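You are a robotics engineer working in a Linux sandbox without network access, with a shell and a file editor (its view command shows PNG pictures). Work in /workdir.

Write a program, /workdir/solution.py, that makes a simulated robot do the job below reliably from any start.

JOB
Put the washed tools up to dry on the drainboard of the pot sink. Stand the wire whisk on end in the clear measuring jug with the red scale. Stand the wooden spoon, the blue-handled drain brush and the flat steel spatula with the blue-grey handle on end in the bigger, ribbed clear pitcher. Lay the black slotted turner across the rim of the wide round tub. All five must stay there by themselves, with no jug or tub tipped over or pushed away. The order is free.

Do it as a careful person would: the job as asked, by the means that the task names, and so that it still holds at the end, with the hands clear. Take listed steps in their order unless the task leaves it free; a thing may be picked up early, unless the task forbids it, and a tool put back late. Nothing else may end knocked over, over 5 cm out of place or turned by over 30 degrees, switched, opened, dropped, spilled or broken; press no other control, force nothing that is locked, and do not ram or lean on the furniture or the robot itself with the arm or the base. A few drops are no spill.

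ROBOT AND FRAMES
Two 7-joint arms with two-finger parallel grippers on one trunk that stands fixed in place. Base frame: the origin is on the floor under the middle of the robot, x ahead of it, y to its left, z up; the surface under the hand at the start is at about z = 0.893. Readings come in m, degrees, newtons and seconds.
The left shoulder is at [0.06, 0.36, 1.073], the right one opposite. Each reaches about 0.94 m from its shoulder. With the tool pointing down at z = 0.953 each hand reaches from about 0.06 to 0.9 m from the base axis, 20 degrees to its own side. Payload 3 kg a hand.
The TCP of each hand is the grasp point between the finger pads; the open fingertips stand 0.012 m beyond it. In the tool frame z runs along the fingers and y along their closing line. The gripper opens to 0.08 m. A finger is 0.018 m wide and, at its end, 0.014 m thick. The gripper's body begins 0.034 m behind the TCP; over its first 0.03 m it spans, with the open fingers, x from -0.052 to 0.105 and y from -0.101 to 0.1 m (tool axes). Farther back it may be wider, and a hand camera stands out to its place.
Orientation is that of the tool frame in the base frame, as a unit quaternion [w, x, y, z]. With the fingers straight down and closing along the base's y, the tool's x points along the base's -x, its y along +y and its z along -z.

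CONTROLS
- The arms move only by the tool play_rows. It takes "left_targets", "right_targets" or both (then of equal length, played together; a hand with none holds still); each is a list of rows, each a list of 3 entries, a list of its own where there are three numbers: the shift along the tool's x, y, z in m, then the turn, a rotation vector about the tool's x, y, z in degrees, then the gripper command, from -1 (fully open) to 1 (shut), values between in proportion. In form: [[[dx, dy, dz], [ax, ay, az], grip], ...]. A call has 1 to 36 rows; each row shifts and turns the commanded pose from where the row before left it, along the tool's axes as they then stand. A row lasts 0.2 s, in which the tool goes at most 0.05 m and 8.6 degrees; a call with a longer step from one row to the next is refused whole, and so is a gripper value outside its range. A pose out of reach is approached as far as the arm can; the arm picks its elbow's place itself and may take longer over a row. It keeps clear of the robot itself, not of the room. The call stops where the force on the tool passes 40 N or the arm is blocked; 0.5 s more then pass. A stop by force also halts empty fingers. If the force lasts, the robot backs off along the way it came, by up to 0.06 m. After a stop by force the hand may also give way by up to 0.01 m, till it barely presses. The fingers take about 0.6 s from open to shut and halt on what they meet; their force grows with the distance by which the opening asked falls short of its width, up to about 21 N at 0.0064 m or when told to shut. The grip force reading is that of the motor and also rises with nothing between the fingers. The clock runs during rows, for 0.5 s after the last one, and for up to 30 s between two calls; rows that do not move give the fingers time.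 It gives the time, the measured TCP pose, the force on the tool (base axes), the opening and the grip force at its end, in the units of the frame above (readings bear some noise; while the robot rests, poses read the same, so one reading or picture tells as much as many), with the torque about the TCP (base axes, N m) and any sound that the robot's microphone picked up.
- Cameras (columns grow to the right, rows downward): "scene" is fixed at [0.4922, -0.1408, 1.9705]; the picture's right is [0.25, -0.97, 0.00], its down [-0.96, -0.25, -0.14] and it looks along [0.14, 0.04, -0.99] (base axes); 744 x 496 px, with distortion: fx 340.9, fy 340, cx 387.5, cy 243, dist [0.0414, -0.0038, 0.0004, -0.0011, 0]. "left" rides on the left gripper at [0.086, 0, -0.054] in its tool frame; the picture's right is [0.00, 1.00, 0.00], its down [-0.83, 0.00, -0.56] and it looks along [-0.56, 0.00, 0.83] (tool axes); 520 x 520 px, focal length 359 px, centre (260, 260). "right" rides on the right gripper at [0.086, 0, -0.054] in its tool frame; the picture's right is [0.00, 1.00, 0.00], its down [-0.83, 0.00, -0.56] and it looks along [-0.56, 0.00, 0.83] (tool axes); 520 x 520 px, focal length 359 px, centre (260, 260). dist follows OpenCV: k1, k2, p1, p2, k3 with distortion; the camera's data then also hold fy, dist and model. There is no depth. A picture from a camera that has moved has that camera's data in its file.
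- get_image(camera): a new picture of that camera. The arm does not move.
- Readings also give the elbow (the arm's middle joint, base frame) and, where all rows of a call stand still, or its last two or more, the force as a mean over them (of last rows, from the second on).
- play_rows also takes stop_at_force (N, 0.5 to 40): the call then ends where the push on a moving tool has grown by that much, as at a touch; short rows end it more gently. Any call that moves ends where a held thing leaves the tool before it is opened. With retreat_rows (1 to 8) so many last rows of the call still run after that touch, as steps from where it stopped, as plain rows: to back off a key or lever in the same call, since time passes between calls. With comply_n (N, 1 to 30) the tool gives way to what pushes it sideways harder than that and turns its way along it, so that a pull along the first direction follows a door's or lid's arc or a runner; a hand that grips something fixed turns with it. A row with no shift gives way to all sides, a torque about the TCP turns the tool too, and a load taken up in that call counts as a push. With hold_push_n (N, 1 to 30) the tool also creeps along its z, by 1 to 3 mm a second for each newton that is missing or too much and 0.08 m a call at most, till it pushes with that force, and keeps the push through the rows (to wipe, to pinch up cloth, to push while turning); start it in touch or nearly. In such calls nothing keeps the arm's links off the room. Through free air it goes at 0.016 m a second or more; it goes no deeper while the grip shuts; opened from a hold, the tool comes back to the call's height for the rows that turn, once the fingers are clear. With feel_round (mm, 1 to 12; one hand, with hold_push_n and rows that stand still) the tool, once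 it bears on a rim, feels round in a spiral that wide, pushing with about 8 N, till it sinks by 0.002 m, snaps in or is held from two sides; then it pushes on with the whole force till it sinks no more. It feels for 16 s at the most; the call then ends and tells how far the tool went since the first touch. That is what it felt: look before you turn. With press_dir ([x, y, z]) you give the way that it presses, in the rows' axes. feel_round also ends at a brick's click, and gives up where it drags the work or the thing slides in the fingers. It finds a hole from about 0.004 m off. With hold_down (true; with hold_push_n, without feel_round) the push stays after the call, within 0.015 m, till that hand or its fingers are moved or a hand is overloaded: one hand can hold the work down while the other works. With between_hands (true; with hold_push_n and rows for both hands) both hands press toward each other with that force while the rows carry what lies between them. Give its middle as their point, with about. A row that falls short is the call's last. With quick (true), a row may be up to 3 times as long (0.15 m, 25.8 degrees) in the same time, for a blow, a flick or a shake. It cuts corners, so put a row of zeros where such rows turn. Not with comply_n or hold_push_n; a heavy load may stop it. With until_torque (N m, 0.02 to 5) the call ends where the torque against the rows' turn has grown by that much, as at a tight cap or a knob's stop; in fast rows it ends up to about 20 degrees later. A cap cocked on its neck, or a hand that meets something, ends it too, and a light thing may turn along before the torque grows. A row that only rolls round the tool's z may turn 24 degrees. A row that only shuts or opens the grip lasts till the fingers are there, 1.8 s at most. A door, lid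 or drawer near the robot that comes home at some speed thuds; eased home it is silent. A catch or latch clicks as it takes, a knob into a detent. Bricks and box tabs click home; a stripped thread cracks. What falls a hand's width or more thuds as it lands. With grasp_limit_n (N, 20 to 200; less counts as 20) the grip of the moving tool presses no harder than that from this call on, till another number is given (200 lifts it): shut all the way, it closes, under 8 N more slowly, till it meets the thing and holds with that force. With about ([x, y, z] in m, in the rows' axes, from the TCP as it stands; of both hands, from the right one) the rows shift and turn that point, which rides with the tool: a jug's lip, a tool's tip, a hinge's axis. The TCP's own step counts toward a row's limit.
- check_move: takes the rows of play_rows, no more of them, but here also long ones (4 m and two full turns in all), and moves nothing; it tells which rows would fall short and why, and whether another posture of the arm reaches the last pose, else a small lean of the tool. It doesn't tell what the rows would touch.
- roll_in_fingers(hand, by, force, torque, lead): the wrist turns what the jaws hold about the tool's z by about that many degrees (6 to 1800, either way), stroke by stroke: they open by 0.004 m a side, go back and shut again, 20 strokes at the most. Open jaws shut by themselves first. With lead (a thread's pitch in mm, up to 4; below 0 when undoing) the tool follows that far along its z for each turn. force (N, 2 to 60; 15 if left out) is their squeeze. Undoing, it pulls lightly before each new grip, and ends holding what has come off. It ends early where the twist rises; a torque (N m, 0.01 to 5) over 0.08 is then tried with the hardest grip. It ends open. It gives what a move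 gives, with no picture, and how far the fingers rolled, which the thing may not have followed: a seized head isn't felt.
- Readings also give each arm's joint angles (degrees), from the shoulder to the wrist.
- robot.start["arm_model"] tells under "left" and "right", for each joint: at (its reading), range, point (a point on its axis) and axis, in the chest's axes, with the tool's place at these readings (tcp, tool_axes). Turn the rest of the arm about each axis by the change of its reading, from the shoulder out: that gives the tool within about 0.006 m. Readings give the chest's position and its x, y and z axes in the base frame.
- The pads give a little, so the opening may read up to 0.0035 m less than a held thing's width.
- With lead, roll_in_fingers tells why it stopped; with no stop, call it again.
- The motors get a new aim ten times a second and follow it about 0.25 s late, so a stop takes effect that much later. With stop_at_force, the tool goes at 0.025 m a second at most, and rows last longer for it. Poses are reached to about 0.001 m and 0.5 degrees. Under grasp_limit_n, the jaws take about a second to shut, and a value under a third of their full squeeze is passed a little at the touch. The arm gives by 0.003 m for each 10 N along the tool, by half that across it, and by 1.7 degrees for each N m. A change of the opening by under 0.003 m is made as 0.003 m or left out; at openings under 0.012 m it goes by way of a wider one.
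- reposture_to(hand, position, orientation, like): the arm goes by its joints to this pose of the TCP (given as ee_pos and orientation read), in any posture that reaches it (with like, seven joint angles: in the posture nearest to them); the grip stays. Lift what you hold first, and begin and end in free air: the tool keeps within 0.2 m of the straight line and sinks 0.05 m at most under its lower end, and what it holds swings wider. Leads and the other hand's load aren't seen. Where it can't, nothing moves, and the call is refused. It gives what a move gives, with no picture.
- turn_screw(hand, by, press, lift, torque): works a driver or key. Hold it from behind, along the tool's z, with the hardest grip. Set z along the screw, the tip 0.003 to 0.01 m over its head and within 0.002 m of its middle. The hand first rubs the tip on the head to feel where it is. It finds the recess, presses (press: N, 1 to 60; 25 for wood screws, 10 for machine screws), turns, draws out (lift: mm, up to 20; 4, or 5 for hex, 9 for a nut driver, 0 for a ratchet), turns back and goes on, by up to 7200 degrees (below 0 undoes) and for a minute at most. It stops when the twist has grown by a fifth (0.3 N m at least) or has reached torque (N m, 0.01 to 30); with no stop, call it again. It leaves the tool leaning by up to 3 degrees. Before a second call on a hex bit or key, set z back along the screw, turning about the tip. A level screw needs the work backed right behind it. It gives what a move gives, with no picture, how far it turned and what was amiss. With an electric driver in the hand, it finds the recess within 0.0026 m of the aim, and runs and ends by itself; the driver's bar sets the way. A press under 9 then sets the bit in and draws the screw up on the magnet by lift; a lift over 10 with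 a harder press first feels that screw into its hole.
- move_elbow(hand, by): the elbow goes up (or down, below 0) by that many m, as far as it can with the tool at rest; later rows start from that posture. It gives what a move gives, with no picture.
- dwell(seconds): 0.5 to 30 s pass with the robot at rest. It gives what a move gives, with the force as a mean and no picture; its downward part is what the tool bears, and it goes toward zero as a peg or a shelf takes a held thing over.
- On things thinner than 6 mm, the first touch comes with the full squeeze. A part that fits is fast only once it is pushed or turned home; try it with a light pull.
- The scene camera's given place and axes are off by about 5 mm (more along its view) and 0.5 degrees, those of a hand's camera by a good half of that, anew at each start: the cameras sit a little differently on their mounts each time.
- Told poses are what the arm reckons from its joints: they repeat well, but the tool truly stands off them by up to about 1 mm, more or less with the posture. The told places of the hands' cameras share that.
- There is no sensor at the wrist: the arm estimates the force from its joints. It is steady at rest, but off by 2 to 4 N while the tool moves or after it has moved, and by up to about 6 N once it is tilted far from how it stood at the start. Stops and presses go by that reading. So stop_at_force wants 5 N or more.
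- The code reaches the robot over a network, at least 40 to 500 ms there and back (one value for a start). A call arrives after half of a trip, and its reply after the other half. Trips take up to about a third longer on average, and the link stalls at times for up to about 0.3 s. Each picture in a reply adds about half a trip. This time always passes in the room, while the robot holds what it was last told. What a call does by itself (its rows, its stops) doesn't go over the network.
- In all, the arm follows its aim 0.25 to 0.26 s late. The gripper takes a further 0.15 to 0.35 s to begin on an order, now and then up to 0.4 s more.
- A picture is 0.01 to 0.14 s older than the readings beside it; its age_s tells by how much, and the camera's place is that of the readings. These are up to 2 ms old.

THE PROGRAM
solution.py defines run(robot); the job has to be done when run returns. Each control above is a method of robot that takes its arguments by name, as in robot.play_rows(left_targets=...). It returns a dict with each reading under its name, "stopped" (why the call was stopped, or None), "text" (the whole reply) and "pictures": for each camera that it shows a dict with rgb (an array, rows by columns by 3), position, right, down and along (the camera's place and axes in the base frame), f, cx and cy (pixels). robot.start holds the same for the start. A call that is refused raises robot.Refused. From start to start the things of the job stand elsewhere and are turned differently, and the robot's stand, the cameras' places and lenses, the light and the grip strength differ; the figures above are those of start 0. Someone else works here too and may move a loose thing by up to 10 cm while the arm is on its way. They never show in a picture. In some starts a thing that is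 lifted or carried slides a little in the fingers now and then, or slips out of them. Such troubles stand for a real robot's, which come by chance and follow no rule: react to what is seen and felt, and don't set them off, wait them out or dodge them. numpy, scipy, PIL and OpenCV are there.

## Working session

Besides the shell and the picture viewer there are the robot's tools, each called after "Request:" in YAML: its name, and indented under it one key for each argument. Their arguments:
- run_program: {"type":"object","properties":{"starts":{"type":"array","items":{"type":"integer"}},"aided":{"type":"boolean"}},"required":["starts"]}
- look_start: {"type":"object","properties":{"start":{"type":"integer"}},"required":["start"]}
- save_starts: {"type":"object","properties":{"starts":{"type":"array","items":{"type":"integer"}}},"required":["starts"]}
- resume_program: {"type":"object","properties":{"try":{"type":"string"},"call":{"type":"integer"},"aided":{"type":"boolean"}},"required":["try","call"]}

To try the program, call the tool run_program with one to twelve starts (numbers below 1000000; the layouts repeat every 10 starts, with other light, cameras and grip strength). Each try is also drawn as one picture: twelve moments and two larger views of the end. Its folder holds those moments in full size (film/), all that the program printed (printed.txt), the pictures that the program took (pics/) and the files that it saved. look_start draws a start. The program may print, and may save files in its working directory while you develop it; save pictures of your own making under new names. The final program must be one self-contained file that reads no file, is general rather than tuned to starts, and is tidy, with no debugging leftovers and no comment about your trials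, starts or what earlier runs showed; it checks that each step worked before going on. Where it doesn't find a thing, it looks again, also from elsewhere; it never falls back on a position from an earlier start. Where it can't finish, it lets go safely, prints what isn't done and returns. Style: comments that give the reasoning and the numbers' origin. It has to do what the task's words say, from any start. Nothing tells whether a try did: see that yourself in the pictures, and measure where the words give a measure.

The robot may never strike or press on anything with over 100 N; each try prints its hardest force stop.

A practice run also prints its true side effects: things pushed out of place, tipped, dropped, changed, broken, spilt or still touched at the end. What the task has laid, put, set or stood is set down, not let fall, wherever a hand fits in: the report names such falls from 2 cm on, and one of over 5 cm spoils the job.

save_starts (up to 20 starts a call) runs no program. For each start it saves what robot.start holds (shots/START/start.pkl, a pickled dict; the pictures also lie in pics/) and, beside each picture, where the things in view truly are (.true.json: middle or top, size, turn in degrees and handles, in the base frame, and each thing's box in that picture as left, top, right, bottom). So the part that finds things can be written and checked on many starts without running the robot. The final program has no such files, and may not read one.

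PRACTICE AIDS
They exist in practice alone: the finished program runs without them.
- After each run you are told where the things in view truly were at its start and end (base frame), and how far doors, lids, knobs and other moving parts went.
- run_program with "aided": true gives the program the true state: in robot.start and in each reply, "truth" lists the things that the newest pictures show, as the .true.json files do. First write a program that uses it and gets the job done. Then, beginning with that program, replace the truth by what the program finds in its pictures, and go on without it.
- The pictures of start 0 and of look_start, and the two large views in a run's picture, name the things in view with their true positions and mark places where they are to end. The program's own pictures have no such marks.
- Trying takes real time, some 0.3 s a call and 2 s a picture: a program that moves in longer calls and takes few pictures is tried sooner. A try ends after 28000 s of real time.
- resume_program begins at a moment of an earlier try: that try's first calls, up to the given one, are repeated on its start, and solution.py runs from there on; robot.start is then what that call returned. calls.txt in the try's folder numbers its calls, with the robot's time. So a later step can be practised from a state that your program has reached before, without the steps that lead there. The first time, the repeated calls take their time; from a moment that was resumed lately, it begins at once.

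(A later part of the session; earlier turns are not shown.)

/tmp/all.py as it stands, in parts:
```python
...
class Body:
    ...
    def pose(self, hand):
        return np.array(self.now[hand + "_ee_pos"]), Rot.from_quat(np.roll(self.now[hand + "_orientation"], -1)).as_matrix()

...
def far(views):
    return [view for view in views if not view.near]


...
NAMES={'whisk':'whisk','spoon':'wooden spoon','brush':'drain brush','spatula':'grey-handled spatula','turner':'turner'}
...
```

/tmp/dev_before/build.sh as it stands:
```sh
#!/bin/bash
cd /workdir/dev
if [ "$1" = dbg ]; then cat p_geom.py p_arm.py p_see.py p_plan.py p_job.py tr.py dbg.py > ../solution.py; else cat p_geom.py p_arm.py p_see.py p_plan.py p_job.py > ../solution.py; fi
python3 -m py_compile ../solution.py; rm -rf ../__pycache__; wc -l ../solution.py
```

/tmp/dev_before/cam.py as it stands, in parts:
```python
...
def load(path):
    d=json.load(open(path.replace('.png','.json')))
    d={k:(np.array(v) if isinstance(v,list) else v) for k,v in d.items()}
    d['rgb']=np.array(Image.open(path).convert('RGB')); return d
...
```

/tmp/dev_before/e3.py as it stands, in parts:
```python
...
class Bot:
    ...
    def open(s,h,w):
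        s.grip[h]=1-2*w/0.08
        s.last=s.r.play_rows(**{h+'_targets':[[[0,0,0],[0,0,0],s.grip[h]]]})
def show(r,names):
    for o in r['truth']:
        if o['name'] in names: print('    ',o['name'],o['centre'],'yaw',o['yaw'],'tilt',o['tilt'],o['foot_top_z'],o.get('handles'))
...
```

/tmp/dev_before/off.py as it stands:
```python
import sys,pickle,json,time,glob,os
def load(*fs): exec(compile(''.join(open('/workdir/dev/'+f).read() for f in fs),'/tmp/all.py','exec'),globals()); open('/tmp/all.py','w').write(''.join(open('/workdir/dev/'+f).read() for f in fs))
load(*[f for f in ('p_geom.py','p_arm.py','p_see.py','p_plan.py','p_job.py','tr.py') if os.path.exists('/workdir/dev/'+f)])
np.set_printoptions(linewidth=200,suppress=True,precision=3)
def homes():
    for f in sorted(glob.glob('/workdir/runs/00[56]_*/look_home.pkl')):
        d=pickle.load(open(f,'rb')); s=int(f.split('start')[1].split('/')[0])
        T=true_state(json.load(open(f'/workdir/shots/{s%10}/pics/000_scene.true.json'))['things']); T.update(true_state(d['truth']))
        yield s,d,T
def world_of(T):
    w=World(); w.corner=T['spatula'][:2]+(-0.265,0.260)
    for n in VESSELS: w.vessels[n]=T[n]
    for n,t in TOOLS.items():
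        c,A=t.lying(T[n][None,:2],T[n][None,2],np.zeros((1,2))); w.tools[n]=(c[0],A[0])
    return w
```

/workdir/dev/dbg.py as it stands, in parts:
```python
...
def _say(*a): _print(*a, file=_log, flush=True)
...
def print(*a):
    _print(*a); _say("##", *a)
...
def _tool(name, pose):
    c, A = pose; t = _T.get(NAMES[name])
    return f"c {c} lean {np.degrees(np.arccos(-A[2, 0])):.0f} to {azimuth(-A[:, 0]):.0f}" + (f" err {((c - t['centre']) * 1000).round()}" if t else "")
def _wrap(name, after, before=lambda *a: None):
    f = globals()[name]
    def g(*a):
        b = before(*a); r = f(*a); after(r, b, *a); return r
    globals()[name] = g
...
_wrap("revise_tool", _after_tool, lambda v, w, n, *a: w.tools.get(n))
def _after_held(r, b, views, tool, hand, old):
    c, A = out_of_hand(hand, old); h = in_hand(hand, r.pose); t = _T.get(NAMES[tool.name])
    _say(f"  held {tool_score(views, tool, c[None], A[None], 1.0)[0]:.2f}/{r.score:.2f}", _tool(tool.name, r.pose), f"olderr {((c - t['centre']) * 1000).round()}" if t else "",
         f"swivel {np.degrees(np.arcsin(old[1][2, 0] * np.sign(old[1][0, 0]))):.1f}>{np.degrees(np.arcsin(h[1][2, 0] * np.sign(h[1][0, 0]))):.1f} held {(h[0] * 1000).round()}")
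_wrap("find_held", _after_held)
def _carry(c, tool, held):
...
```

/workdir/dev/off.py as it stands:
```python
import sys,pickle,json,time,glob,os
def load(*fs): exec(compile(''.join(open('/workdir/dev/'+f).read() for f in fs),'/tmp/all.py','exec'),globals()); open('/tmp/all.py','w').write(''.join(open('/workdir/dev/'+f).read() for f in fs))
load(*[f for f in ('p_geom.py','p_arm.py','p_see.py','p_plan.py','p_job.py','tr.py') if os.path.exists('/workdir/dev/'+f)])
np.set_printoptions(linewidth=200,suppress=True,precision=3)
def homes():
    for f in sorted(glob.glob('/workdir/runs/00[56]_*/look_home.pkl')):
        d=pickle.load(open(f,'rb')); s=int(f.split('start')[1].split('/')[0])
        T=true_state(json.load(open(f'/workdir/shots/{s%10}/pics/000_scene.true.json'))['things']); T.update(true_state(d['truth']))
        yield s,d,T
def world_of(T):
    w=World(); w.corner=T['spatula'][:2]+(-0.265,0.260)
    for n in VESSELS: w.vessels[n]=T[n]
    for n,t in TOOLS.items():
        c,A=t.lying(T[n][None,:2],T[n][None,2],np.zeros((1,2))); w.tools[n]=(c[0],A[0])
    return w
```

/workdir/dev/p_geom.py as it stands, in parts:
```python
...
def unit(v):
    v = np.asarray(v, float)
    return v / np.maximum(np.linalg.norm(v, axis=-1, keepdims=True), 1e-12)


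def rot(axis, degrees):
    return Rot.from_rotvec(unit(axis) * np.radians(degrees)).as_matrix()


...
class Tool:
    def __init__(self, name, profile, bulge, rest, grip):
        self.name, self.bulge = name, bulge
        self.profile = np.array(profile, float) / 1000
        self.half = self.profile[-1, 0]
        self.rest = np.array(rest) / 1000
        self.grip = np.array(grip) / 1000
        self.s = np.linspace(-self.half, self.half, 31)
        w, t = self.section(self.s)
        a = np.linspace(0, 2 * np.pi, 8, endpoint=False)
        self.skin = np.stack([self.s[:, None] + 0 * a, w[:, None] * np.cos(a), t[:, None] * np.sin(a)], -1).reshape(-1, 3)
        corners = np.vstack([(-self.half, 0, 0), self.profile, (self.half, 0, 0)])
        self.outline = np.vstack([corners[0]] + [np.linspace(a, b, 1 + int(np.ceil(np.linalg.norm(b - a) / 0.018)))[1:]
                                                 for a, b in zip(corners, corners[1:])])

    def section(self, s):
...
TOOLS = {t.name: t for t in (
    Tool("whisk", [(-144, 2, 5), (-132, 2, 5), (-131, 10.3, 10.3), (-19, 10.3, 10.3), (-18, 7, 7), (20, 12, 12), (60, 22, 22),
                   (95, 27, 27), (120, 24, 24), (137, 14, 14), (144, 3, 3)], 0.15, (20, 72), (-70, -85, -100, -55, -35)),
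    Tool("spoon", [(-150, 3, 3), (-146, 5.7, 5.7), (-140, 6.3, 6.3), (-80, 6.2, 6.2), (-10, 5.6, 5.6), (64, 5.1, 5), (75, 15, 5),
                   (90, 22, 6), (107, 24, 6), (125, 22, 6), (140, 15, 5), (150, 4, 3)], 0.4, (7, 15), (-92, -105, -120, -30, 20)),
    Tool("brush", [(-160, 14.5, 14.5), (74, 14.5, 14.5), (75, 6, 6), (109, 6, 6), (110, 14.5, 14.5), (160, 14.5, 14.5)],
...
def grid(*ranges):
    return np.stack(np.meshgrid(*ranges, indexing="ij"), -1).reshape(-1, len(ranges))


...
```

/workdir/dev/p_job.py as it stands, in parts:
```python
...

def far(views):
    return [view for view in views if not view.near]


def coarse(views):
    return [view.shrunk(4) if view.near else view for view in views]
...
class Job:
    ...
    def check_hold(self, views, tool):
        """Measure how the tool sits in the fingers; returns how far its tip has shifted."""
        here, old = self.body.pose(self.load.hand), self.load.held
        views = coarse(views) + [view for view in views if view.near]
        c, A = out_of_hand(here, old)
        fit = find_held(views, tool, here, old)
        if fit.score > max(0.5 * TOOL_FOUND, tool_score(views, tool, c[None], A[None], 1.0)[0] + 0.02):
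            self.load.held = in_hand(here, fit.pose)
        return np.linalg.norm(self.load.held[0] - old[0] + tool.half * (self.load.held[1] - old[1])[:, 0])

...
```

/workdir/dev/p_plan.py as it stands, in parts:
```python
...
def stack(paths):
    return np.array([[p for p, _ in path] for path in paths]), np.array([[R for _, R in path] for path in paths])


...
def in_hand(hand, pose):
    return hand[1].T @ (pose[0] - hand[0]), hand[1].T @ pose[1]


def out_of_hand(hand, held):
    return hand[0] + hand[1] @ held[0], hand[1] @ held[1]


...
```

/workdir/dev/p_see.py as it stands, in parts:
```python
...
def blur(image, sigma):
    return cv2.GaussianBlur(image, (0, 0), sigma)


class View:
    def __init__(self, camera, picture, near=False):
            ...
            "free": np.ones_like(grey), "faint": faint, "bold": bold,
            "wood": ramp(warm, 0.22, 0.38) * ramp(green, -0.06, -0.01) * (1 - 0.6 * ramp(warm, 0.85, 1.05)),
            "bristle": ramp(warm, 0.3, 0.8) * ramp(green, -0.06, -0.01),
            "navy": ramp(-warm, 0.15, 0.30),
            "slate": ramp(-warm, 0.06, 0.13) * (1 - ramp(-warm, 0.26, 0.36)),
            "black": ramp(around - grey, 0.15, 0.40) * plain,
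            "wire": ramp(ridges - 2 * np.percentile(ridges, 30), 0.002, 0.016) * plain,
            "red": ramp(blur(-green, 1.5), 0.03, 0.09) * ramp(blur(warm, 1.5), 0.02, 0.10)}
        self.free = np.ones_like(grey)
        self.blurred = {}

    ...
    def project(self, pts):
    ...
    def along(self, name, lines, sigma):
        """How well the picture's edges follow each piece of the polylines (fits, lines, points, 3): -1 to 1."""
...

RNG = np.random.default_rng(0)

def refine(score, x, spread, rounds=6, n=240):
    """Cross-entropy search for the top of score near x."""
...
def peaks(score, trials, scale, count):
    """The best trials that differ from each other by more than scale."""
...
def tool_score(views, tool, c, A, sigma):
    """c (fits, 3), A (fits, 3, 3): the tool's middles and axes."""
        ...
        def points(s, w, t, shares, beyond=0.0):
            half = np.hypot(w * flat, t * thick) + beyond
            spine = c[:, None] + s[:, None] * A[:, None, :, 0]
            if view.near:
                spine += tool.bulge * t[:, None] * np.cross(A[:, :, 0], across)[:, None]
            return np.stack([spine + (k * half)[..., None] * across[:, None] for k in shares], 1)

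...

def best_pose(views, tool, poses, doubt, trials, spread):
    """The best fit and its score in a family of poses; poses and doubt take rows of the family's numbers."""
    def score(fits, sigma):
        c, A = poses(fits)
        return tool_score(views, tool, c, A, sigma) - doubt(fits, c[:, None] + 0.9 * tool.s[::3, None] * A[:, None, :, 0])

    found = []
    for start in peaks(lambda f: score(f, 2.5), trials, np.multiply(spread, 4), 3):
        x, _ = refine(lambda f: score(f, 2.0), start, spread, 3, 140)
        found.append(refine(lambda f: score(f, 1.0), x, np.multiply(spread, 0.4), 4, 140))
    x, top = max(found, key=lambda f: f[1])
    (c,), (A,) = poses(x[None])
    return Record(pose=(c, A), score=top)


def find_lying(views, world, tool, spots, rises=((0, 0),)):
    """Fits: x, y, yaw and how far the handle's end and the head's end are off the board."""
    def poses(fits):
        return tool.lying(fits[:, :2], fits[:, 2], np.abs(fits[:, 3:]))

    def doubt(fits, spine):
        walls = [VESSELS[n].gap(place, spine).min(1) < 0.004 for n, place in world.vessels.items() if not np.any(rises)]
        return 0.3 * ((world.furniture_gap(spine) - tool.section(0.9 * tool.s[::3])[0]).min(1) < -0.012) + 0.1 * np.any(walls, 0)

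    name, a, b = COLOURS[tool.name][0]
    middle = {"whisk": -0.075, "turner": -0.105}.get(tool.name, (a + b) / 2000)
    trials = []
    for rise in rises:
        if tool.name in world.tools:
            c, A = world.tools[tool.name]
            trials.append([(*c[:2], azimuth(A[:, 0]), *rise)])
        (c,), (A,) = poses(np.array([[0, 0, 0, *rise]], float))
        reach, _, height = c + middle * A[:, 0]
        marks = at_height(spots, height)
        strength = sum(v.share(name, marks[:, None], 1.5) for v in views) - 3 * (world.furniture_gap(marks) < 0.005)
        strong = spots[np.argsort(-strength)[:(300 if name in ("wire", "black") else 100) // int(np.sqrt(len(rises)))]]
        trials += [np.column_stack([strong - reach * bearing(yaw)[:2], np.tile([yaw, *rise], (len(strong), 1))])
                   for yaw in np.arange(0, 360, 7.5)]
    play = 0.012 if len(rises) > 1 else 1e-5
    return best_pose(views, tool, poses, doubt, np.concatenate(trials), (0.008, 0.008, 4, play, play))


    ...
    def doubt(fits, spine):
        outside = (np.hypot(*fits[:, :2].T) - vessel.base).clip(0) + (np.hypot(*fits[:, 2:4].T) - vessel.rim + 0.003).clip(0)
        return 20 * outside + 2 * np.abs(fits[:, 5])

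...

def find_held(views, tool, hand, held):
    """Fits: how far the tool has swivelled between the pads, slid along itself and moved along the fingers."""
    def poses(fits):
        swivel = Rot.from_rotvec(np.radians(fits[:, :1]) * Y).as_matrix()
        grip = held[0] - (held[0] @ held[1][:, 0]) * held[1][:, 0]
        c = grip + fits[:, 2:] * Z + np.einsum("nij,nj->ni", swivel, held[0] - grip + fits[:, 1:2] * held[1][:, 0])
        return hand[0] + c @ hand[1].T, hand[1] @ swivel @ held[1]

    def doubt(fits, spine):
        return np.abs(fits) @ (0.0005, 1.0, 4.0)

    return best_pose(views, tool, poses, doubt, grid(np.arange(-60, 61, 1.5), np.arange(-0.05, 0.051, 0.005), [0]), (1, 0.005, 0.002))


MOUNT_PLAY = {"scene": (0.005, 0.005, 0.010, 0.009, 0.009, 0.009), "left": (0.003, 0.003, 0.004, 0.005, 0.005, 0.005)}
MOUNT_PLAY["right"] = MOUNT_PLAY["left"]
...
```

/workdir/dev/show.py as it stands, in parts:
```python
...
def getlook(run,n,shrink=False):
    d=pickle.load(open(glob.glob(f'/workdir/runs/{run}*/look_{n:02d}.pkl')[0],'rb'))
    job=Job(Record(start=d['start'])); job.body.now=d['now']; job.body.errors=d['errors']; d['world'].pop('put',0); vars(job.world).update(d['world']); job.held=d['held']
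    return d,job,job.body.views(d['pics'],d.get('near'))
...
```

```bash
cd /workdir && cat > /tmp/a.py <<'E'
exec(open('/workdir/dev/show.py').read())
def thin_map(view):
    log=np.log(blur(view.pic['rgb'].astype(np.float32),1.0)+12)
    gx,gy=(cv2.Sobel(log,cv2.CV_32F,*d)*(1000/8) for d in ((1,0),(0,1)))
    crest=cv2.Canny(gx.astype(np.int16),gy.astype(np.int16),8,20,L2gradient=True)>0
    power=(gx*gx+gy*gy).mean(2)
    view.maps['thin']=np.dstack([(gx*gx-gy*gy).mean(2),2*(gx*gy).mean(2)])*(crest/(power+15**2))[...,None]
    view.free=np.ones_like(view.free); view.blurred={}
def outline_score(view,tool,c,A,sigma):
    corners=np.vstack([(-tool.half,0,tool.profile[0,2]),tool.profile])
    s,w,t=np.vstack([np.linspace(a,b,1+int(np.ceil(np.linalg.norm((b-a)[:2])/0.003)))[1:] for a,b in zip(corners,corners[1:])]).T
    across=unit(np.cross(A[:,:,0],c-view.place))
    spine=c[:,None]+s[:,None]*A[:,None,:,0]+tool.bulge*t[:,None]*np.cross(A[:,:,0],across)[:,None]
    lines=np.stack([spine+k*w[:,None]*across[:,None] for k in (-1,1)],1)
    uv=view.project(lines).clip(0,519)
    lengths=np.linalg.norm(np.diff(uv,axis=2),axis=-1).reshape(len(c),-1)
    return ((2.5*sigma*view.along('thin',lines,sigma)-0.2)*lengths).sum(1)/800
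def fit_held(V,tool,hand,held,wfar):
    near=[v for v in V if v.near][0]; thin_map(near)
    def poses(fits):
        swivel = Rot.from_rotvec(np.radians(fits[:, :1]) * Y).as_matrix()
        grip = held[0] - (held[0] @ held[1][:, 0]) * held[1][:, 0]
        c = grip + fits[:, 2:] * Z + np.einsum("nij,nj->ni", swivel, held[0] - grip + fits[:, 1:2] * held[1][:, 0])
        return hand[0] + c @ hand[1].T, hand[1] @ swivel @ held[1]
    def score(f,sig):
        c,A=poses(f)
        return outline_score(near,tool,c,A,sig*sig*1.2)+(wfar*tool_score(far(V),tool,c,A,sig) if wfar else 0)-np.abs(f)@(0.001,2.0,8.0)
    found=[]
    for st in peaks(lambda f:score(f,2.5),grid(np.arange(-60,61,1.5),np.arange(-0.05,0.051,0.005),[0]),(4,0.02,1),3):
        x,_=refine(lambda f:score(f,2.0),st,(1,0.005,0.002),3,140)
        found.append(refine(lambda f:score(f,1.0),x,(0.4,0.002,0.0008),4,140))
    x,top=max(found,key=lambda f:f[1]); (c,),(A,)=poses(x[None])
    return Record(pose=(c,A),score=top,stay=score(np.zeros((1,3)),1.0)[0],x=x)
for run,ns,name in [('008_start40',(3,4,6,8),'turner'),('008_start41',(3,4),'turner'),('008_start40',(14,15),'brush'),('008_start41',(7,8),'brush'),('008_start40',(18,19,21),'spoon'),('008_start41',(13,14),'spoon'),('008_start40',(26,27,29),'spatula')]:
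    first=None
    for n in ns:
        d,job,V=getlook(run,n); h=d['near']; first=first or d['held']; here=job.body.pose(h); t=TOOLS[name]
        T={o['name']:o for o in d['truth']}[NAMES[name]]; o=f'{run} {n} {name}'
        for wf in (0,1):
            t0=time.time(); c,A=out_of_hand(here,first); f=fit_held(V,t,here,first,wf); hh=in_hand(here,f.pose)
            o+=f" | {f.stay:.2f}/{f.score:.2f} x {(f.x*(1,1000,1000)).round(1)} err {((f.pose[0]-T['centre'])@here[1]*1000).round()}"
        print(o,f"| old",((c-T['centre'])@here[1]*1000).round(),round(time.time()-t0,1))
E
python3 /tmp/a.py
```

```text
008_start40 3 turner | -0.25/0.10 x [-5.8 -1.3  0.3] err [ 3.  1. -7.] | 0.17/0.56 x [-3.8  0.3  2.3] err [ 1.  1. -3.] | old [ 1.  1. -1.] 0.2
008_start40 4 turner | -0.31/0.05 x [-2.7 -3.6  0.4] err [ 4. -0. -4.] | 0.11/0.47 x [-2.7 -3.6  0.1] err [ 4. -0. -4.] | old [ 0. -0. -1.] 0.2
008_start40 6 turner | -0.32/0.08 x [-1.7 -2.3  1.4] err [ 3. -1. -2.] | 0.11/0.52 x [-2.4 -0.5  0.7] err [ 1. -1. -4.] | old [ 1. -1. -2.] 0.2
008_start40 8 turner | -0.19/0.09 x [-0.6  0.6  1. ] err [ 1. -0. -0.] | 0.22/0.52 x [-2.1 -1.9 -0.7] err [ 3. -0. -3.] | old [ 1. -0. -1.] 0.2
008_start41 3 turner | 0.37/0.52 x [-1.2  7.3 -2.7] err [ 4.  0. -3.] | 0.82/0.89 x [ 1.5 -1.5  0.8] err [-5.  0. -3.] | old [-3.  0. -2.] 0.2
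008_start41 4 turner | 0.34/0.49 x [-0.9  5.8 -2.9] err [ 2.  0. -3.] | 0.76/0.88 x [1.7 0.1 0.4] err [-4.  0. -2.] | old [-4.  0. -1.] 0.2
008_start40 14 brush | -0.12/0.35 x [-0.  -1.2  3.1] err [2. 1. 3.] | 0.35/0.78 x [-0.4 -1.1  2.4] err [2. 1. 2.] | old [1. 1. 0.] 0.2
008_start40 15 brush | -0.19/0.23 x [-1.7  2.2  5.1] err [-1.  1.  2.] | 0.08/0.49 x [-0.4 -0.7  4.3] err [2. 1. 4.] | old [ 2.  1. -0.] 0.2
008_start41 7 brush | 0.41/0.48 x [-0.4  1.   0. ] err [ 4.  0. -2.] | 0.98/1.07 x [-0.4  2.4  0.1] err [ 3.  0. -2.] | old [ 5.  0. -1.] 0.2
008_start41 8 brush | 0.01/0.48 x [-1.   2.9  0.9] err [ 3.  1. -3.] | 0.42/0.91 x [-0.8  3.   1.1] err [ 3.  1. -2.] | old [ 6.  1. -2.] 0.2
008_start40 18 spoon | 0.20/0.24 x [-0.8  0.9  3. ] err [-1.  0.  3.] | 0.68/0.77 x [-0.4  0.7  2.8] err [-0.  0.  4.] | old [0. 0. 1.] 0.2
008_start40 19 spoon | 0.18/0.23 x [-3.4  1.1  1.4] err [-2.  1. -3.] | 0.41/0.54 x [0.4 0.6 3.9] err [-1.  1.  5.] | old [-1.  1.  1.] 0.2
008_start40 21 spoon | 0.22/0.27 x [-2.8  1.7  1.2] err [-1.  1. -2.] | 0.46/0.55 x [-2.6  1.7  1.2] err [-1.  1. -2.] | old [0. 1. 1.] 0.2
008_start41 13 spoon | -0.10/0.15 x [-15.1 -45.5   0.1] err [ 48.   1. -11.] | 0.54/0.66 x [-2.8  3.2  4.9] err [-2.  1.  1.] | old [1. 1. 1.] 0.2
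008_start41 14 spoon | -0.12/-0.05 x [ 11.3 -38.7  -4.5] err [42.  2.  5.] | 0.43/0.51 x [-0.5  3.2  0.3] err [-1.  2. -1.] | old [ 2.  2. -0.] 0.2
008_start40 26 spatula | 0.65/0.74 x [-0.1  5.4  0.1] err [-4.  0. -0.] | 1.05/1.14 x [-0.1  5.4  0.1] err [-4.  0. -0.] | old [ 1.  0. -0.] 0.2
008_start40 27 spatula | 0.64/0.70 x [ 0.   6.2 -0.1] err [-5.  0.  0.] | 1.14/1.17 x [ 0.   6.2 -0.1] err [-5.  0.  0.] | old [1. 0. 0.] 0.2
008_start40 29 spatula | 0.66/0.73 x [ 0.  11.  -0.1] err [-6. -0.  1.] | 1.21/1.22 x [0.2 5.  0. ] err [ 0. -0.  1.] | old [ 5. -0.  1.] 0.2
```

```bash
cd /workdir && python3 - <<'E'
s=open('/tmp/a.py').read()
s=s.replace("""        swivel = Rot.from_rotvec(np.radians(fits[:, :1]) * Y).as_matrix()""","""        swivel = Rot.from_rotvec(np.radians(fits[:, :1] * Y + fits[:, 4:] * Z)).as_matrix()""")
s=s.replace("grip + fits[:, 2:] * Z +","grip + fits[:, 2:3] * Z + fits[:, 3:4] * Y +")
s=s.replace("(0.001,2.0,8.0)","(0.002,3.0,10.0,0,0.01)").replace("0.005),[0]),(4,0.02,1),3)","0.005),[0],[0],[0]),(4,0.02,1,1,1),3)")
s=s.replace("(1,0.005,0.002),3,140","(1,0.005,0.002,0.001,0.5),4,240").replace("(0.4,0.002,0.0008),4,140","(0.6,0.002,0.001,0.0003,0.2),6,240").replace("np.zeros((1,3))","np.r_[0,0,0,x[3:]][None]").replace("(1,1000,1000)","(1,1000,1000,1000,1)")
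s=s.replace("    for st in peaks(","    for st in [np.zeros(5)]+peaks(").replace("(4,0.02,1,1,1),3)","(4,0.02,1,1,1),2)")
open('/tmp/a.py','w').write(s)
E
python3 /tmp/a.py
```

```text
008_start40 3 turner | 0.56/0.68 x [0.1 2.8 0.6 1.  0.3] err [-2.  1. -1.] | 0.99/1.10 x [-0.9 -0.1 -0.5  1.   0.3] err [ 1.  1. -3.] | old [ 1.  1. -1.] 0.4
008_start40 4 turner | 0.57/0.67 x [ 0.3  2.9 -0.   1.3 -0.4] err [-3.  1. -1.] | 1.01/1.07 x [-0.2  0.5 -0.5  1.3 -0.4] err [-0.  1. -2.] | old [ 0. -0. -1.] 0.4
008_start40 6 turner | 0.59/0.68 x [ 0.6  3.3  0.3  1.2 -0.3] err [-3.  1. -1.] | 1.04/1.10 x [-0.4  0.7 -0.9  1.2 -0.3] err [-0.  1. -3.] | old [ 1. -1. -2.] 0.4
008_start40 8 turner | 0.25/0.67 x [ 0.4  2.5 -0.8  1.  -0.3] err [-1.  1. -1.] | 0.67/1.07 x [ 0.4  2.5 -0.7  1.1 -0.3] err [-1.  1. -1.] | old [ 1. -0. -1.] 0.4
008_start41 3 turner | 0.45/0.55 x [ 1.   4.5  0.2  0.4 -0.3] err [ 1.  0. -3.] | 0.89/0.94 x [ 1.3  1.6  0.4  0.3 -0.2] err [-2.  0. -3.] | old [-3.  0. -2.] 0.4
008_start41 4 turner | 0.28/0.64 x [ 3.4  6.1 -1.7  0.4 -0.5] err [ 2.  0. -7.] | 0.82/0.93 x [ 1.1  1.3 -0.4  0.4 -0.2] err [-3.  0. -3.] | old [-4.  0. -1.] 0.4
008_start40 14 brush | 0.36/0.76 x [ 0.2 -1.4 -0.7 -1.2  0.1] err [ 2. -1. -0.] | 0.85/1.25 x [ 0.3 -1.4 -0.5 -1.2  0. ] err [ 2. -1.  0.] | old [1. 1. 0.] 0.4
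008_start40 15 brush | 0.62/0.80 x [ 0.4 -1.2  0.1 -1.6  0.1] err [ 3. -0.  0.] | 0.90/1.10 x [ 0.4 -1.1  0.1 -1.6  0. ] err [ 3. -0.  0.] | old [ 2.  1. -0.] 0.4
008_start41 7 brush | 0.54/0.62 x [-0.1  2.3  0.1 -0.1  0.3] err [ 3. -0. -1.] | 1.12/1.22 x [-0.   2.2  0.2 -0.1  0.3] err [ 3. -0. -1.] | old [ 5.  0. -1.] 0.4
008_start41 8 brush | -0.02/0.60 x [-0.   2.8  1.8 -0.3  0.3] err [ 3.  0. -1.] | 0.40/1.03 x [-0.4  2.8  1.5 -0.3  0.4] err [ 3.  0. -1.] | old [ 6.  1. -2.] 0.4
008_start40 18 spoon | 0.43/0.46 x [ 0.3 -0.6  0.1 -0.4 -0.1] err [ 1. -0.  2.] | 0.90/0.95 x [ 0.2 -0.7  0.9 -0.4 -0.1] err [ 1. -0.  3.] | old [0. 0. 1.] 0.3
008_start40 19 spoon | 0.39/0.46 x [-0.7 -0.6 -0.1 -0.4 -0. ] err [-0.  1. -1.] | 0.61/0.70 x [-1.2 -0.4 -0.  -0.4 -0.1] err [-0.  1. -1.] | old [-1.  1.  1.] 0.3
008_start40 21 spoon | 0.46/0.46 x [-0.4  0.1 -0.  -0.3 -0.1] err [0. 1. 0.] | 0.69/0.71 x [-1.8  0.4 -0.  -0.3 -0.1] err [-0.  1. -2.] | old [0. 1. 1.] 0.3
008_start41 13 spoon | 0.38/0.40 x [ 1.2 -0.9  0.1 -1.1  0.1] err [ 2. -1.  3.] | 1.03/1.04 x [-0.2 -0.3  0.4 -1.1  0.1] err [ 2. -1.  1.] | old [1. 1. 1.] 0.3
008_start41 14 spoon | 0.39/0.39 x [ 0.3 -0.   0.  -1.9 -0. ] err [ 2. -0.  0.] | 0.97/0.97 x [-0.1  0.2  0.1 -1.9 -0. ] err [ 2. -0. -0.] | old [ 2.  2. -0.] 0.3
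008_start40 26 spatula | 0.65/0.74 x [-0.1  5.4  0.1  0.   0. ] err [-4.  0. -0.] | 1.05/1.13 x [-0.2  5.4  0.1  0.  -0. ] err [-4.  0. -0.] | old [ 1.  0. -0.] 0.4
008_start40 27 spatula | 0.65/0.71 x [-0.1  6.2 -0.2  0.  -0. ] err [-5.  0.  0.] | 1.15/1.19 x [-0.   0.3 -0.1 -0.  -0. ] err [1. 0. 0.] | old [1. 0. 0.] 0.4
008_start40 29 spatula | 0.67/0.72 x [-0.  11.1 -0.2 -0.1  0.1] err [-6. -0.  1.] | 1.22/1.25 x [-0.1 -0.8 -0.4 -0.1  0.1] err [ 6. -0.  0.] | old [ 5. -0.  1.] 0.4
```

```bash
cd /workdir/dev && python3 - <<'E'
def sub(f,a,b,n=1):
    s=open(f).read(); assert s.count(a)>=1,(f,a); open(f,'w').write(s.replace(a,b,n))
v='p_see.py'
sub(v,'''        self.free = np.ones_like(grey)
''','''        if near:
            crests = cv2.Canny((1000 * gx).astype(np.int16), (1000 * gy).astype(np.int16), 8, 20, L2gradient=True) > 0
            self.maps["crest"] = bold * (crests * (power + 0.04 ** 2) / (power + 0.015 ** 2))[..., None]
        self.free = np.ones_like(grey)
''')
sub(v,'''            if view.near:
                spine += tool.bulge * t[:, None] * np.cross(A[:, :, 0], across)[:, None]
''','')
s=open(v).read()
a=s.index('def best_pose('); b=s.index('def find_lying(')
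s=s[:a]+'''def polish(score, start, spread, rounds=3, n=140):
    x, _ = refine(lambda f: score(f, 2.0), start, spread, rounds, n)
    return refine(lambda f: score(f, 1.0), x, np.multiply(spread, 0.4), rounds + 1, n)


def best_pose(views, tool, poses, doubt, trials, spread):
    """The best fit and its score in a family of poses; poses and doubt take rows of the family's numbers."""
    def score(fits, sigma):
        c, A = poses(fits)
        return tool_score(views, tool, c, A, sigma) - doubt(fits, c[:, None] + 0.9 * tool.s[::3, None] * A[:, None, :, 0])

    starts = peaks(lambda f: score(f, 2.5), trials, np.multiply(spread, 4), 3)
    x, top = max((polish(score, start, spread) for start in starts), key=lambda f: f[1])
    (c,), (A,) = poses(x[None])
    return Record(pose=(c, A), score=top)


'''+s[b:]
a=s.index('def find_held('); b=s.index('MOUNT_PLAY = ')
s=s[:a]+'''def close_up_score(view, tool, c, A, sigma):
    """The length of the tool's outline that lies on edges of the holding hand's picture, as a share of 800 pixels."""
    s, w, t = tool.traced(0.003).T
    across = unit(np.cross(A[:, :, 0], c - view.place))
    spine = c[:, None] + s[:, None] * A[:, None, :, 0] + tool.bulge * t[:, None] * np.cross(A[:, :, 0], across)[:, None]
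    lines = np.stack([spine + side * w[:, None] * across[:, None] for side in (-1, 1)], 1)
    lengths = np.linalg.norm(np.diff(view.project(lines).clip(0, len(view.free)), axis=2), axis=-1).reshape(len(c), -1)
    return ((2.5 * sigma * view.along("crest", lines, sigma) - 0.2) * lengths).sum(1) / 800


def find_held(views, tool, hand, held):
    """The tool's pose in the hand. Fits: how far it has swivelled between the pads, slid along itself and moved along
    the fingers, and the sideways shift and turn by which the camera, this close, sees it off the middle."""
    def poses(fits):
        turn = Rot.from_rotvec(np.radians(fits[:, :1] * Y + fits[:, 4:] * Z)).as_matrix()
        grip = held[0] - (held[0] @ held[1][:, 0]) * held[1][:, 0]
        arm = held[0] - grip + fits[:, 1:2] * held[1][:, 0]
        return grip + fits[:, 2:3] * Z + fits[:, 3:4] * Y + np.einsum("nij,nj->ni", turn, arm), turn @ held[1]

    def score(fits, sigma):
        c, A = poses(fits)
        c, A = hand[0] + c @ hand[1].T, hand[1] @ A
        return (sum(close_up_score(view, tool, c, A, 1.2 * sigma ** 2) for view in views if view.near)
                + tool_score(far(views), tool, c, A, sigma) - np.abs(fits) @ (0.002, 3, 10, 0, 0.01))

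    spread = np.array([1.2, 0.005, 0.002, 0.001, 0.5])
    _, unchanged = polish(lambda f, sigma: score(f * (0, 0, 0, 1, 1), sigma), np.zeros(5), spread)
    trials = np.pad(grid(np.arange(-60, 61, 1.5), np.arange(-0.06, 0.061, 0.005)), ((0, 0), (0, 3)))
    starts = [np.zeros(5)] + peaks(lambda f: score(f, 2.5), trials, 4 * spread, 3)
    x, top = max((polish(score, start, spread, 5, 240) for start in starts), key=lambda f: f[1])
    DEBUG_HELD[:] = unchanged, top, x
    if top < max(unchanged + 0.1, 0.4):
        return held
    (c,), (A,) = poses(x[None] * (1, 1, 1, 0, 0))
    return c, A


DEBUG_HELD = []
'''+s[b:]
s=s.replace('''RNG = np.random''','''def far(views):
    return [view for view in views if not view.near]


RNG = np.random''')
open(v,'w').write(s)
g='p_geom.py'
sub(g,'''        corners = np.vstack([(-self.half, 0, 0), self.profile, (self.half, 0, 0)])
        self.outline = np.vstack([corners[0]] + [np.linspace(a, b, 1 + int(np.ceil(np.linalg.norm(b - a) / 0.018)))[1:]
                                                 for a, b in zip(corners, corners[1:])])
''','''        self.outline = self.traced(0.018)

    def traced(self, step):
        """The profile from the middle of one end to that of the other, cut into pieces no longer than the step."""
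        corners = np.vstack([(-self.half, 0, 0), self.profile, (self.half, 0, 0)])
        return np.vstack([corners[0]] + [np.linspace(a, b, 1 + int(np.ceil(np.linalg.norm(b - a) / step)))[1:]
                                         for a, b in zip(corners, corners[1:])])
''')
j='p_job.py'
sub(j,'''def far(views):
    return [view for view in views if not view.near]


''','')
s=open(j).read()
a=s.index("        here, old = self.body.pose(self.load.hand)"); b=s.index("        return np.linalg.norm(self.load.held[0] - old[0]")
s=s[:a]+'''        old = self.load.held
        self.load.held = find_held(views, tool, self.body.pose(self.load.hand), old)
'''+s[b:]
open(j,'w').write(s)
s=open('dbg.py').read()
a=s.index("def _after_held"); b=s.index('_wrap("find_held"')
s=s[:a]+'''def _after_held(r, b, views, tool, hand, old):
    u, top, x = DEBUG_HELD
    _say(f"  held {u:.2f}/{top:.2f} x {(x * (1, 1000, 1000, 1000, 1)).round(1)} {'same' if r is old else 'CHANGED'}", _tool(tool.name, out_of_hand(hand, r)))
'''+s[b:]
open('dbg.py','w').write(s)
E
cat > /tmp/a.py <<'E'
exec(open('/workdir/dev/show.py').read())
for run,ns,name in [('008_start40',(3,4,6,8),'turner'),('008_start41',(3,4),'turner'),('008_start40',(14,15),'brush'),('008_start41',(7,8),'brush'),('008_start40',(18,19,21),'spoon'),('008_start41',(13,14),'spoon'),('008_start40',(26,27,29),'spatula')]:
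    first=None
    for n in ns:
        d,job,V=getlook(run,n); h=d['near']; first=first or d['held']; here=job.body.pose(h); t=TOOLS[name]; o=f'{run} {n} {name}'
        for sw,sl in ((0,0),(4,0),(-12,0.012),(0,0.015)):
            R=rot(Y,sw); held=(R@(first[0]+sl*first[1][:,0]),R@first[1])
            r=find_held(V,t,here,held); u,top,x=DEBUG_HELD
            o+=f" | {u:.2f}/{top:.2f} {'=' if r is held else '*'} {(x[:3]*(1,1000,1000)+(sw,sl*1000,0)).round(1)}"
        print(o)
E
python3 /tmp/a.py; ./build.sh dbg
```

```text
008_start40 3 turner | 0.86/0.95 = [-0.5  0.2 -0.1] | 0.39/0.94 * [-0.5  0.5  0. ] | -0.06/0.89 * [-0.9 -0.4 -0.4] | 0.32/0.91 * [-0.4  1.7 -0. ]
008_start40 4 turner | 0.86/0.93 = [-0.   0.5 -0.4] | 0.37/0.92 * [-0.   0.9 -0.4] | -0.01/0.87 * [-0.1 -0.2 -0.3] | 0.38/0.89 * [ 0.   0.6 -0.4]
008_start40 6 turner | 0.90/0.97 = [-0.5  0.5 -1. ] | 0.44/0.96 * [-0.5  1.  -1. ] | -0.04/0.92 * [-0.5 -0.  -0.9] | 0.37/0.93 * [-0.4  0.7 -0.9]
008_start40 8 turner | 0.56/0.90 * [ 0.2  2.4 -0.9] | 0.37/0.91 * [ 0.6  2.7 -0.4] | -0.03/0.86 * [ 0.6  1.7 -0.3] | 0.37/0.88 * [ 0.6  2.4 -0.4]
008_start41 3 turner | 0.63/0.69 = [ 1.6 -1.4  0.8] | 0.75/0.68 = [ 1.3 -1.5  0.3] | 0.16/0.63 * [ 1.  -0.9  0.2] | 0.33/0.65 * [ 1.1 -1.4  0.1]
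008_start41 4 turner | 0.55/0.65 * [1.6 0.7 0.1] | 0.66/0.65 = [1.7 0.7 0.2] | 0.10/0.60 * [1.4 1.3 0. ] | 0.25/0.62 * [ 1.4  0.8 -0. ]
008_start40 14 brush | 0.94/1.17 * [ 0.6 -1.3 -0.3] | 0.37/1.17 * [ 0.6 -1.  -0.3] | -0.06/1.10 * [ 0.5 -2.2 -0.2] | 0.72/1.13 * [ 0.6 -1.3 -0.3]
008_start40 15 brush | 0.73/0.99 * [ 0.5 -1.   0.3] | 0.26/0.98 * [ 0.4 -0.6  0.2] | 0.01/0.91 * [ 0.7 -2.   0.5] | 0.58/0.94 * [ 0.4 -0.9  0.2]
008_start41 7 brush | 0.91/1.06 * [0.  1.3 0.3] | 0.42/1.06 * [0.1 1.3 0.3] | 0.03/1.01 * [0.1 1.1 0.3] | 0.75/1.03 * [0.  1.2 0.3]
008_start41 8 brush | 0.45/0.86 * [-0.4  1.8  1.4] | 0.21/0.85 * [-0.3  1.9  1.5] | -0.01/0.81 * [-0.3  1.7  1.5] | 0.43/0.83 * [-0.4  1.8  1.4]
008_start40 18 spoon | 0.71/0.76 = [ 0.2 -0.5  0.1] | 0.30/0.75 * [ 0.4  0.1 -0. ] | 0.01/0.69 * [ 0.2 -2.7  0.4] | 0.44/0.71 * [ 0.2 -0.5  0.1]
008_start40 19 spoon | 0.44/0.53 = [ 1.1 -0.8  0.7] | 0.29/0.52 * [ 3.9 -0.6  2.6] | 0.21/0.46 * [-1.6 -2.4  0. ] | 0.23/0.48 * [ 1.2 -0.9  0.8]
008_start40 21 spoon | 0.54/0.55 = [ 1.1 -0.1  0.7] | 0.34/0.55 * [1.1 0.7 0.7] | 0.24/0.48 * [ 0.9 -2.1  1. ] | 0.26/0.50 * [0.7 0.4 1.4]
008_start41 13 spoon | 0.87/0.87 = [-0.1 -0.  -0. ] | 0.55/0.86 * [-0.1  0.7 -0. ] | 0.05/0.80 * [-0.1 -2.3  0. ] | 0.66/0.82 * [-0.2 -0.  -0. ]
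008_start41 14 spoon | 0.83/0.83 = [-0.   0.2  0.1] | 0.42/0.82 * [-0.1  1.   0.3] | 0.01/0.77 * [-0.2 -1.7  0.7] | 0.64/0.79 * [-0.1  0.3  0.3]
008_start40 26 spatula | 0.84/0.92 = [0.  5.4 0.3] | 0.18/0.91 * [0.1 0.  0.5] | 0.26/0.88 * [0.  6.9 0.5] | 0.81/0.90 = [0.2 8.5 0.5]
008_start40 27 spatula | 0.93/0.97 = [ 0.1  0.4 -0. ] | 0.42/0.96 * [-0.1 -2.2 -0.3] | 0.42/0.93 * [0.1 8.  0. ] | 0.92/0.96 = [ 0.   9.2 -0.1]
008_start40 29 spatula | 1.00/1.04 = [-0.1  0.4 -0.3] | 0.45/1.03 * [ 0.1 -0.4 -0. ] | 0.35/1.00 * [0.1 9.7 0. ] | 0.96/1.02 = [ 0.2 11.   0. ]
1364 ../solution.py
```

Request:
run_program:
  starts: [42,43]
  aided: true

```text
start 42: the program ran to its end; ended at 390 s after 204 calls; force stops 0; side effects: none; picture: runs/009_start42/film.png
truly, at the start (base frame, m): whisk middle [0.519, -0.242, 0.92], turned 3.0 degrees; measure sink top [0.75, -0.25, 0.897], turned 0.0 degrees; wooden spoon middle [0.52, 0.18, 0.901], turned 0.0 degrees; pitcher sink top [0.87, -0.11, 0.897], turned -90.0 degrees; drain brush middle [0.52, 0.09, 0.908], turned -90.0 degrees; grey-handled spatula middle [0.567, -0.01, 0.898], turned 0.0 degrees; turner middle [0.52, -0.12, 0.903], turned 0.0 degrees; round tub middle [0.83, 0.1, 0.947], turned -90.0 degrees; measuring jug middle [0.776, -0.25, 0.961], turned 0.0 degrees; pitcher middle [0.87, -0.142, 0.977], turned -90.0 degrees
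truly, at the end (base frame, m): whisk middle [0.777, -0.265, 1.027], turned 154.0 degrees; measure sink top [0.749, -0.25, 0.897], turned 0.0 degrees; wooden spoon middle [0.899, -0.071, 1.041], turned -136.0 degrees; pitcher sink top [0.87, -0.109, 0.897], turned -91.0 degrees; drain brush middle [0.911, -0.095, 1.058], turned 143.0 degrees; grey-handled spatula middle [0.902, -0.148, 1.05], turned -43.0 degrees; turner middle [0.827, 0.101, 1.008], turned -40.0 degrees; round tub middle [0.83, 0.1, 0.947], turned -90.0 degrees
Taking the turner with the left hand.
Taking the brush with the right hand.
Hitch: the arm fell short
Taking the spoon with the left hand.
Something has been moved; planning anew.
Taking the spatula with the right hand.
Taking the whisk with the right hand.
Not done: whisk

start 43: the program ran to its end; ended at 389 s after 200 calls; force stops 0; side effects: none; picture: runs/009_start43/film.png
truly, at the start (base frame, m): whisk middle [0.438, -0.293, 0.92], turned 18.0 degrees; measure sink top [0.7, -0.25, 0.897], turned 0.0 degrees; wooden spoon middle [0.438, 0.157, 0.901], turned -2.0 degrees; pitcher sink top [0.82, -0.11, 0.897], turned -90.0 degrees; drain brush middle [0.47, 0.09, 0.908], turned -90.0 degrees; grey-handled spatula middle [0.517, -0.01, 0.898], turned 0.0 degrees; turner middle [0.521, -0.112, 0.903], turned 175.0 degrees; round tub middle [0.78, 0.1, 0.947], turned -90.0 degrees; measuring jug middle [0.726, -0.25, 0.961], turned 0.0 degrees; pitcher middle [0.82, -0.142, 0.977], turned -90.0 degrees
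truly, at the end (base frame, m): whisk middle [0.683, -0.278, 1.026], turned 65.0 degrees; measure sink top [0.7, -0.248, 0.897], turned 1.0 degrees; wooden spoon middle [0.844, -0.083, 1.028], turned -124.0 degrees; drain brush middle [0.864, -0.095, 1.058], turned 123.0 degrees; grey-handled spatula middle [0.837, -0.059, 1.057], turned 24.0 degrees; turner middle [0.761, 0.105, 1.009], turned 79.0 degrees; round tub middle [0.78, 0.1, 0.947], turned -90.0 degrees
Taking the turner with the left hand.
Something has been moved; planning anew.
Taking the brush with the right hand.
Taking the spoon with the left hand.
Taking the spatula with the left hand.
Taking the whisk with the left hand.
Not done: whisk
```

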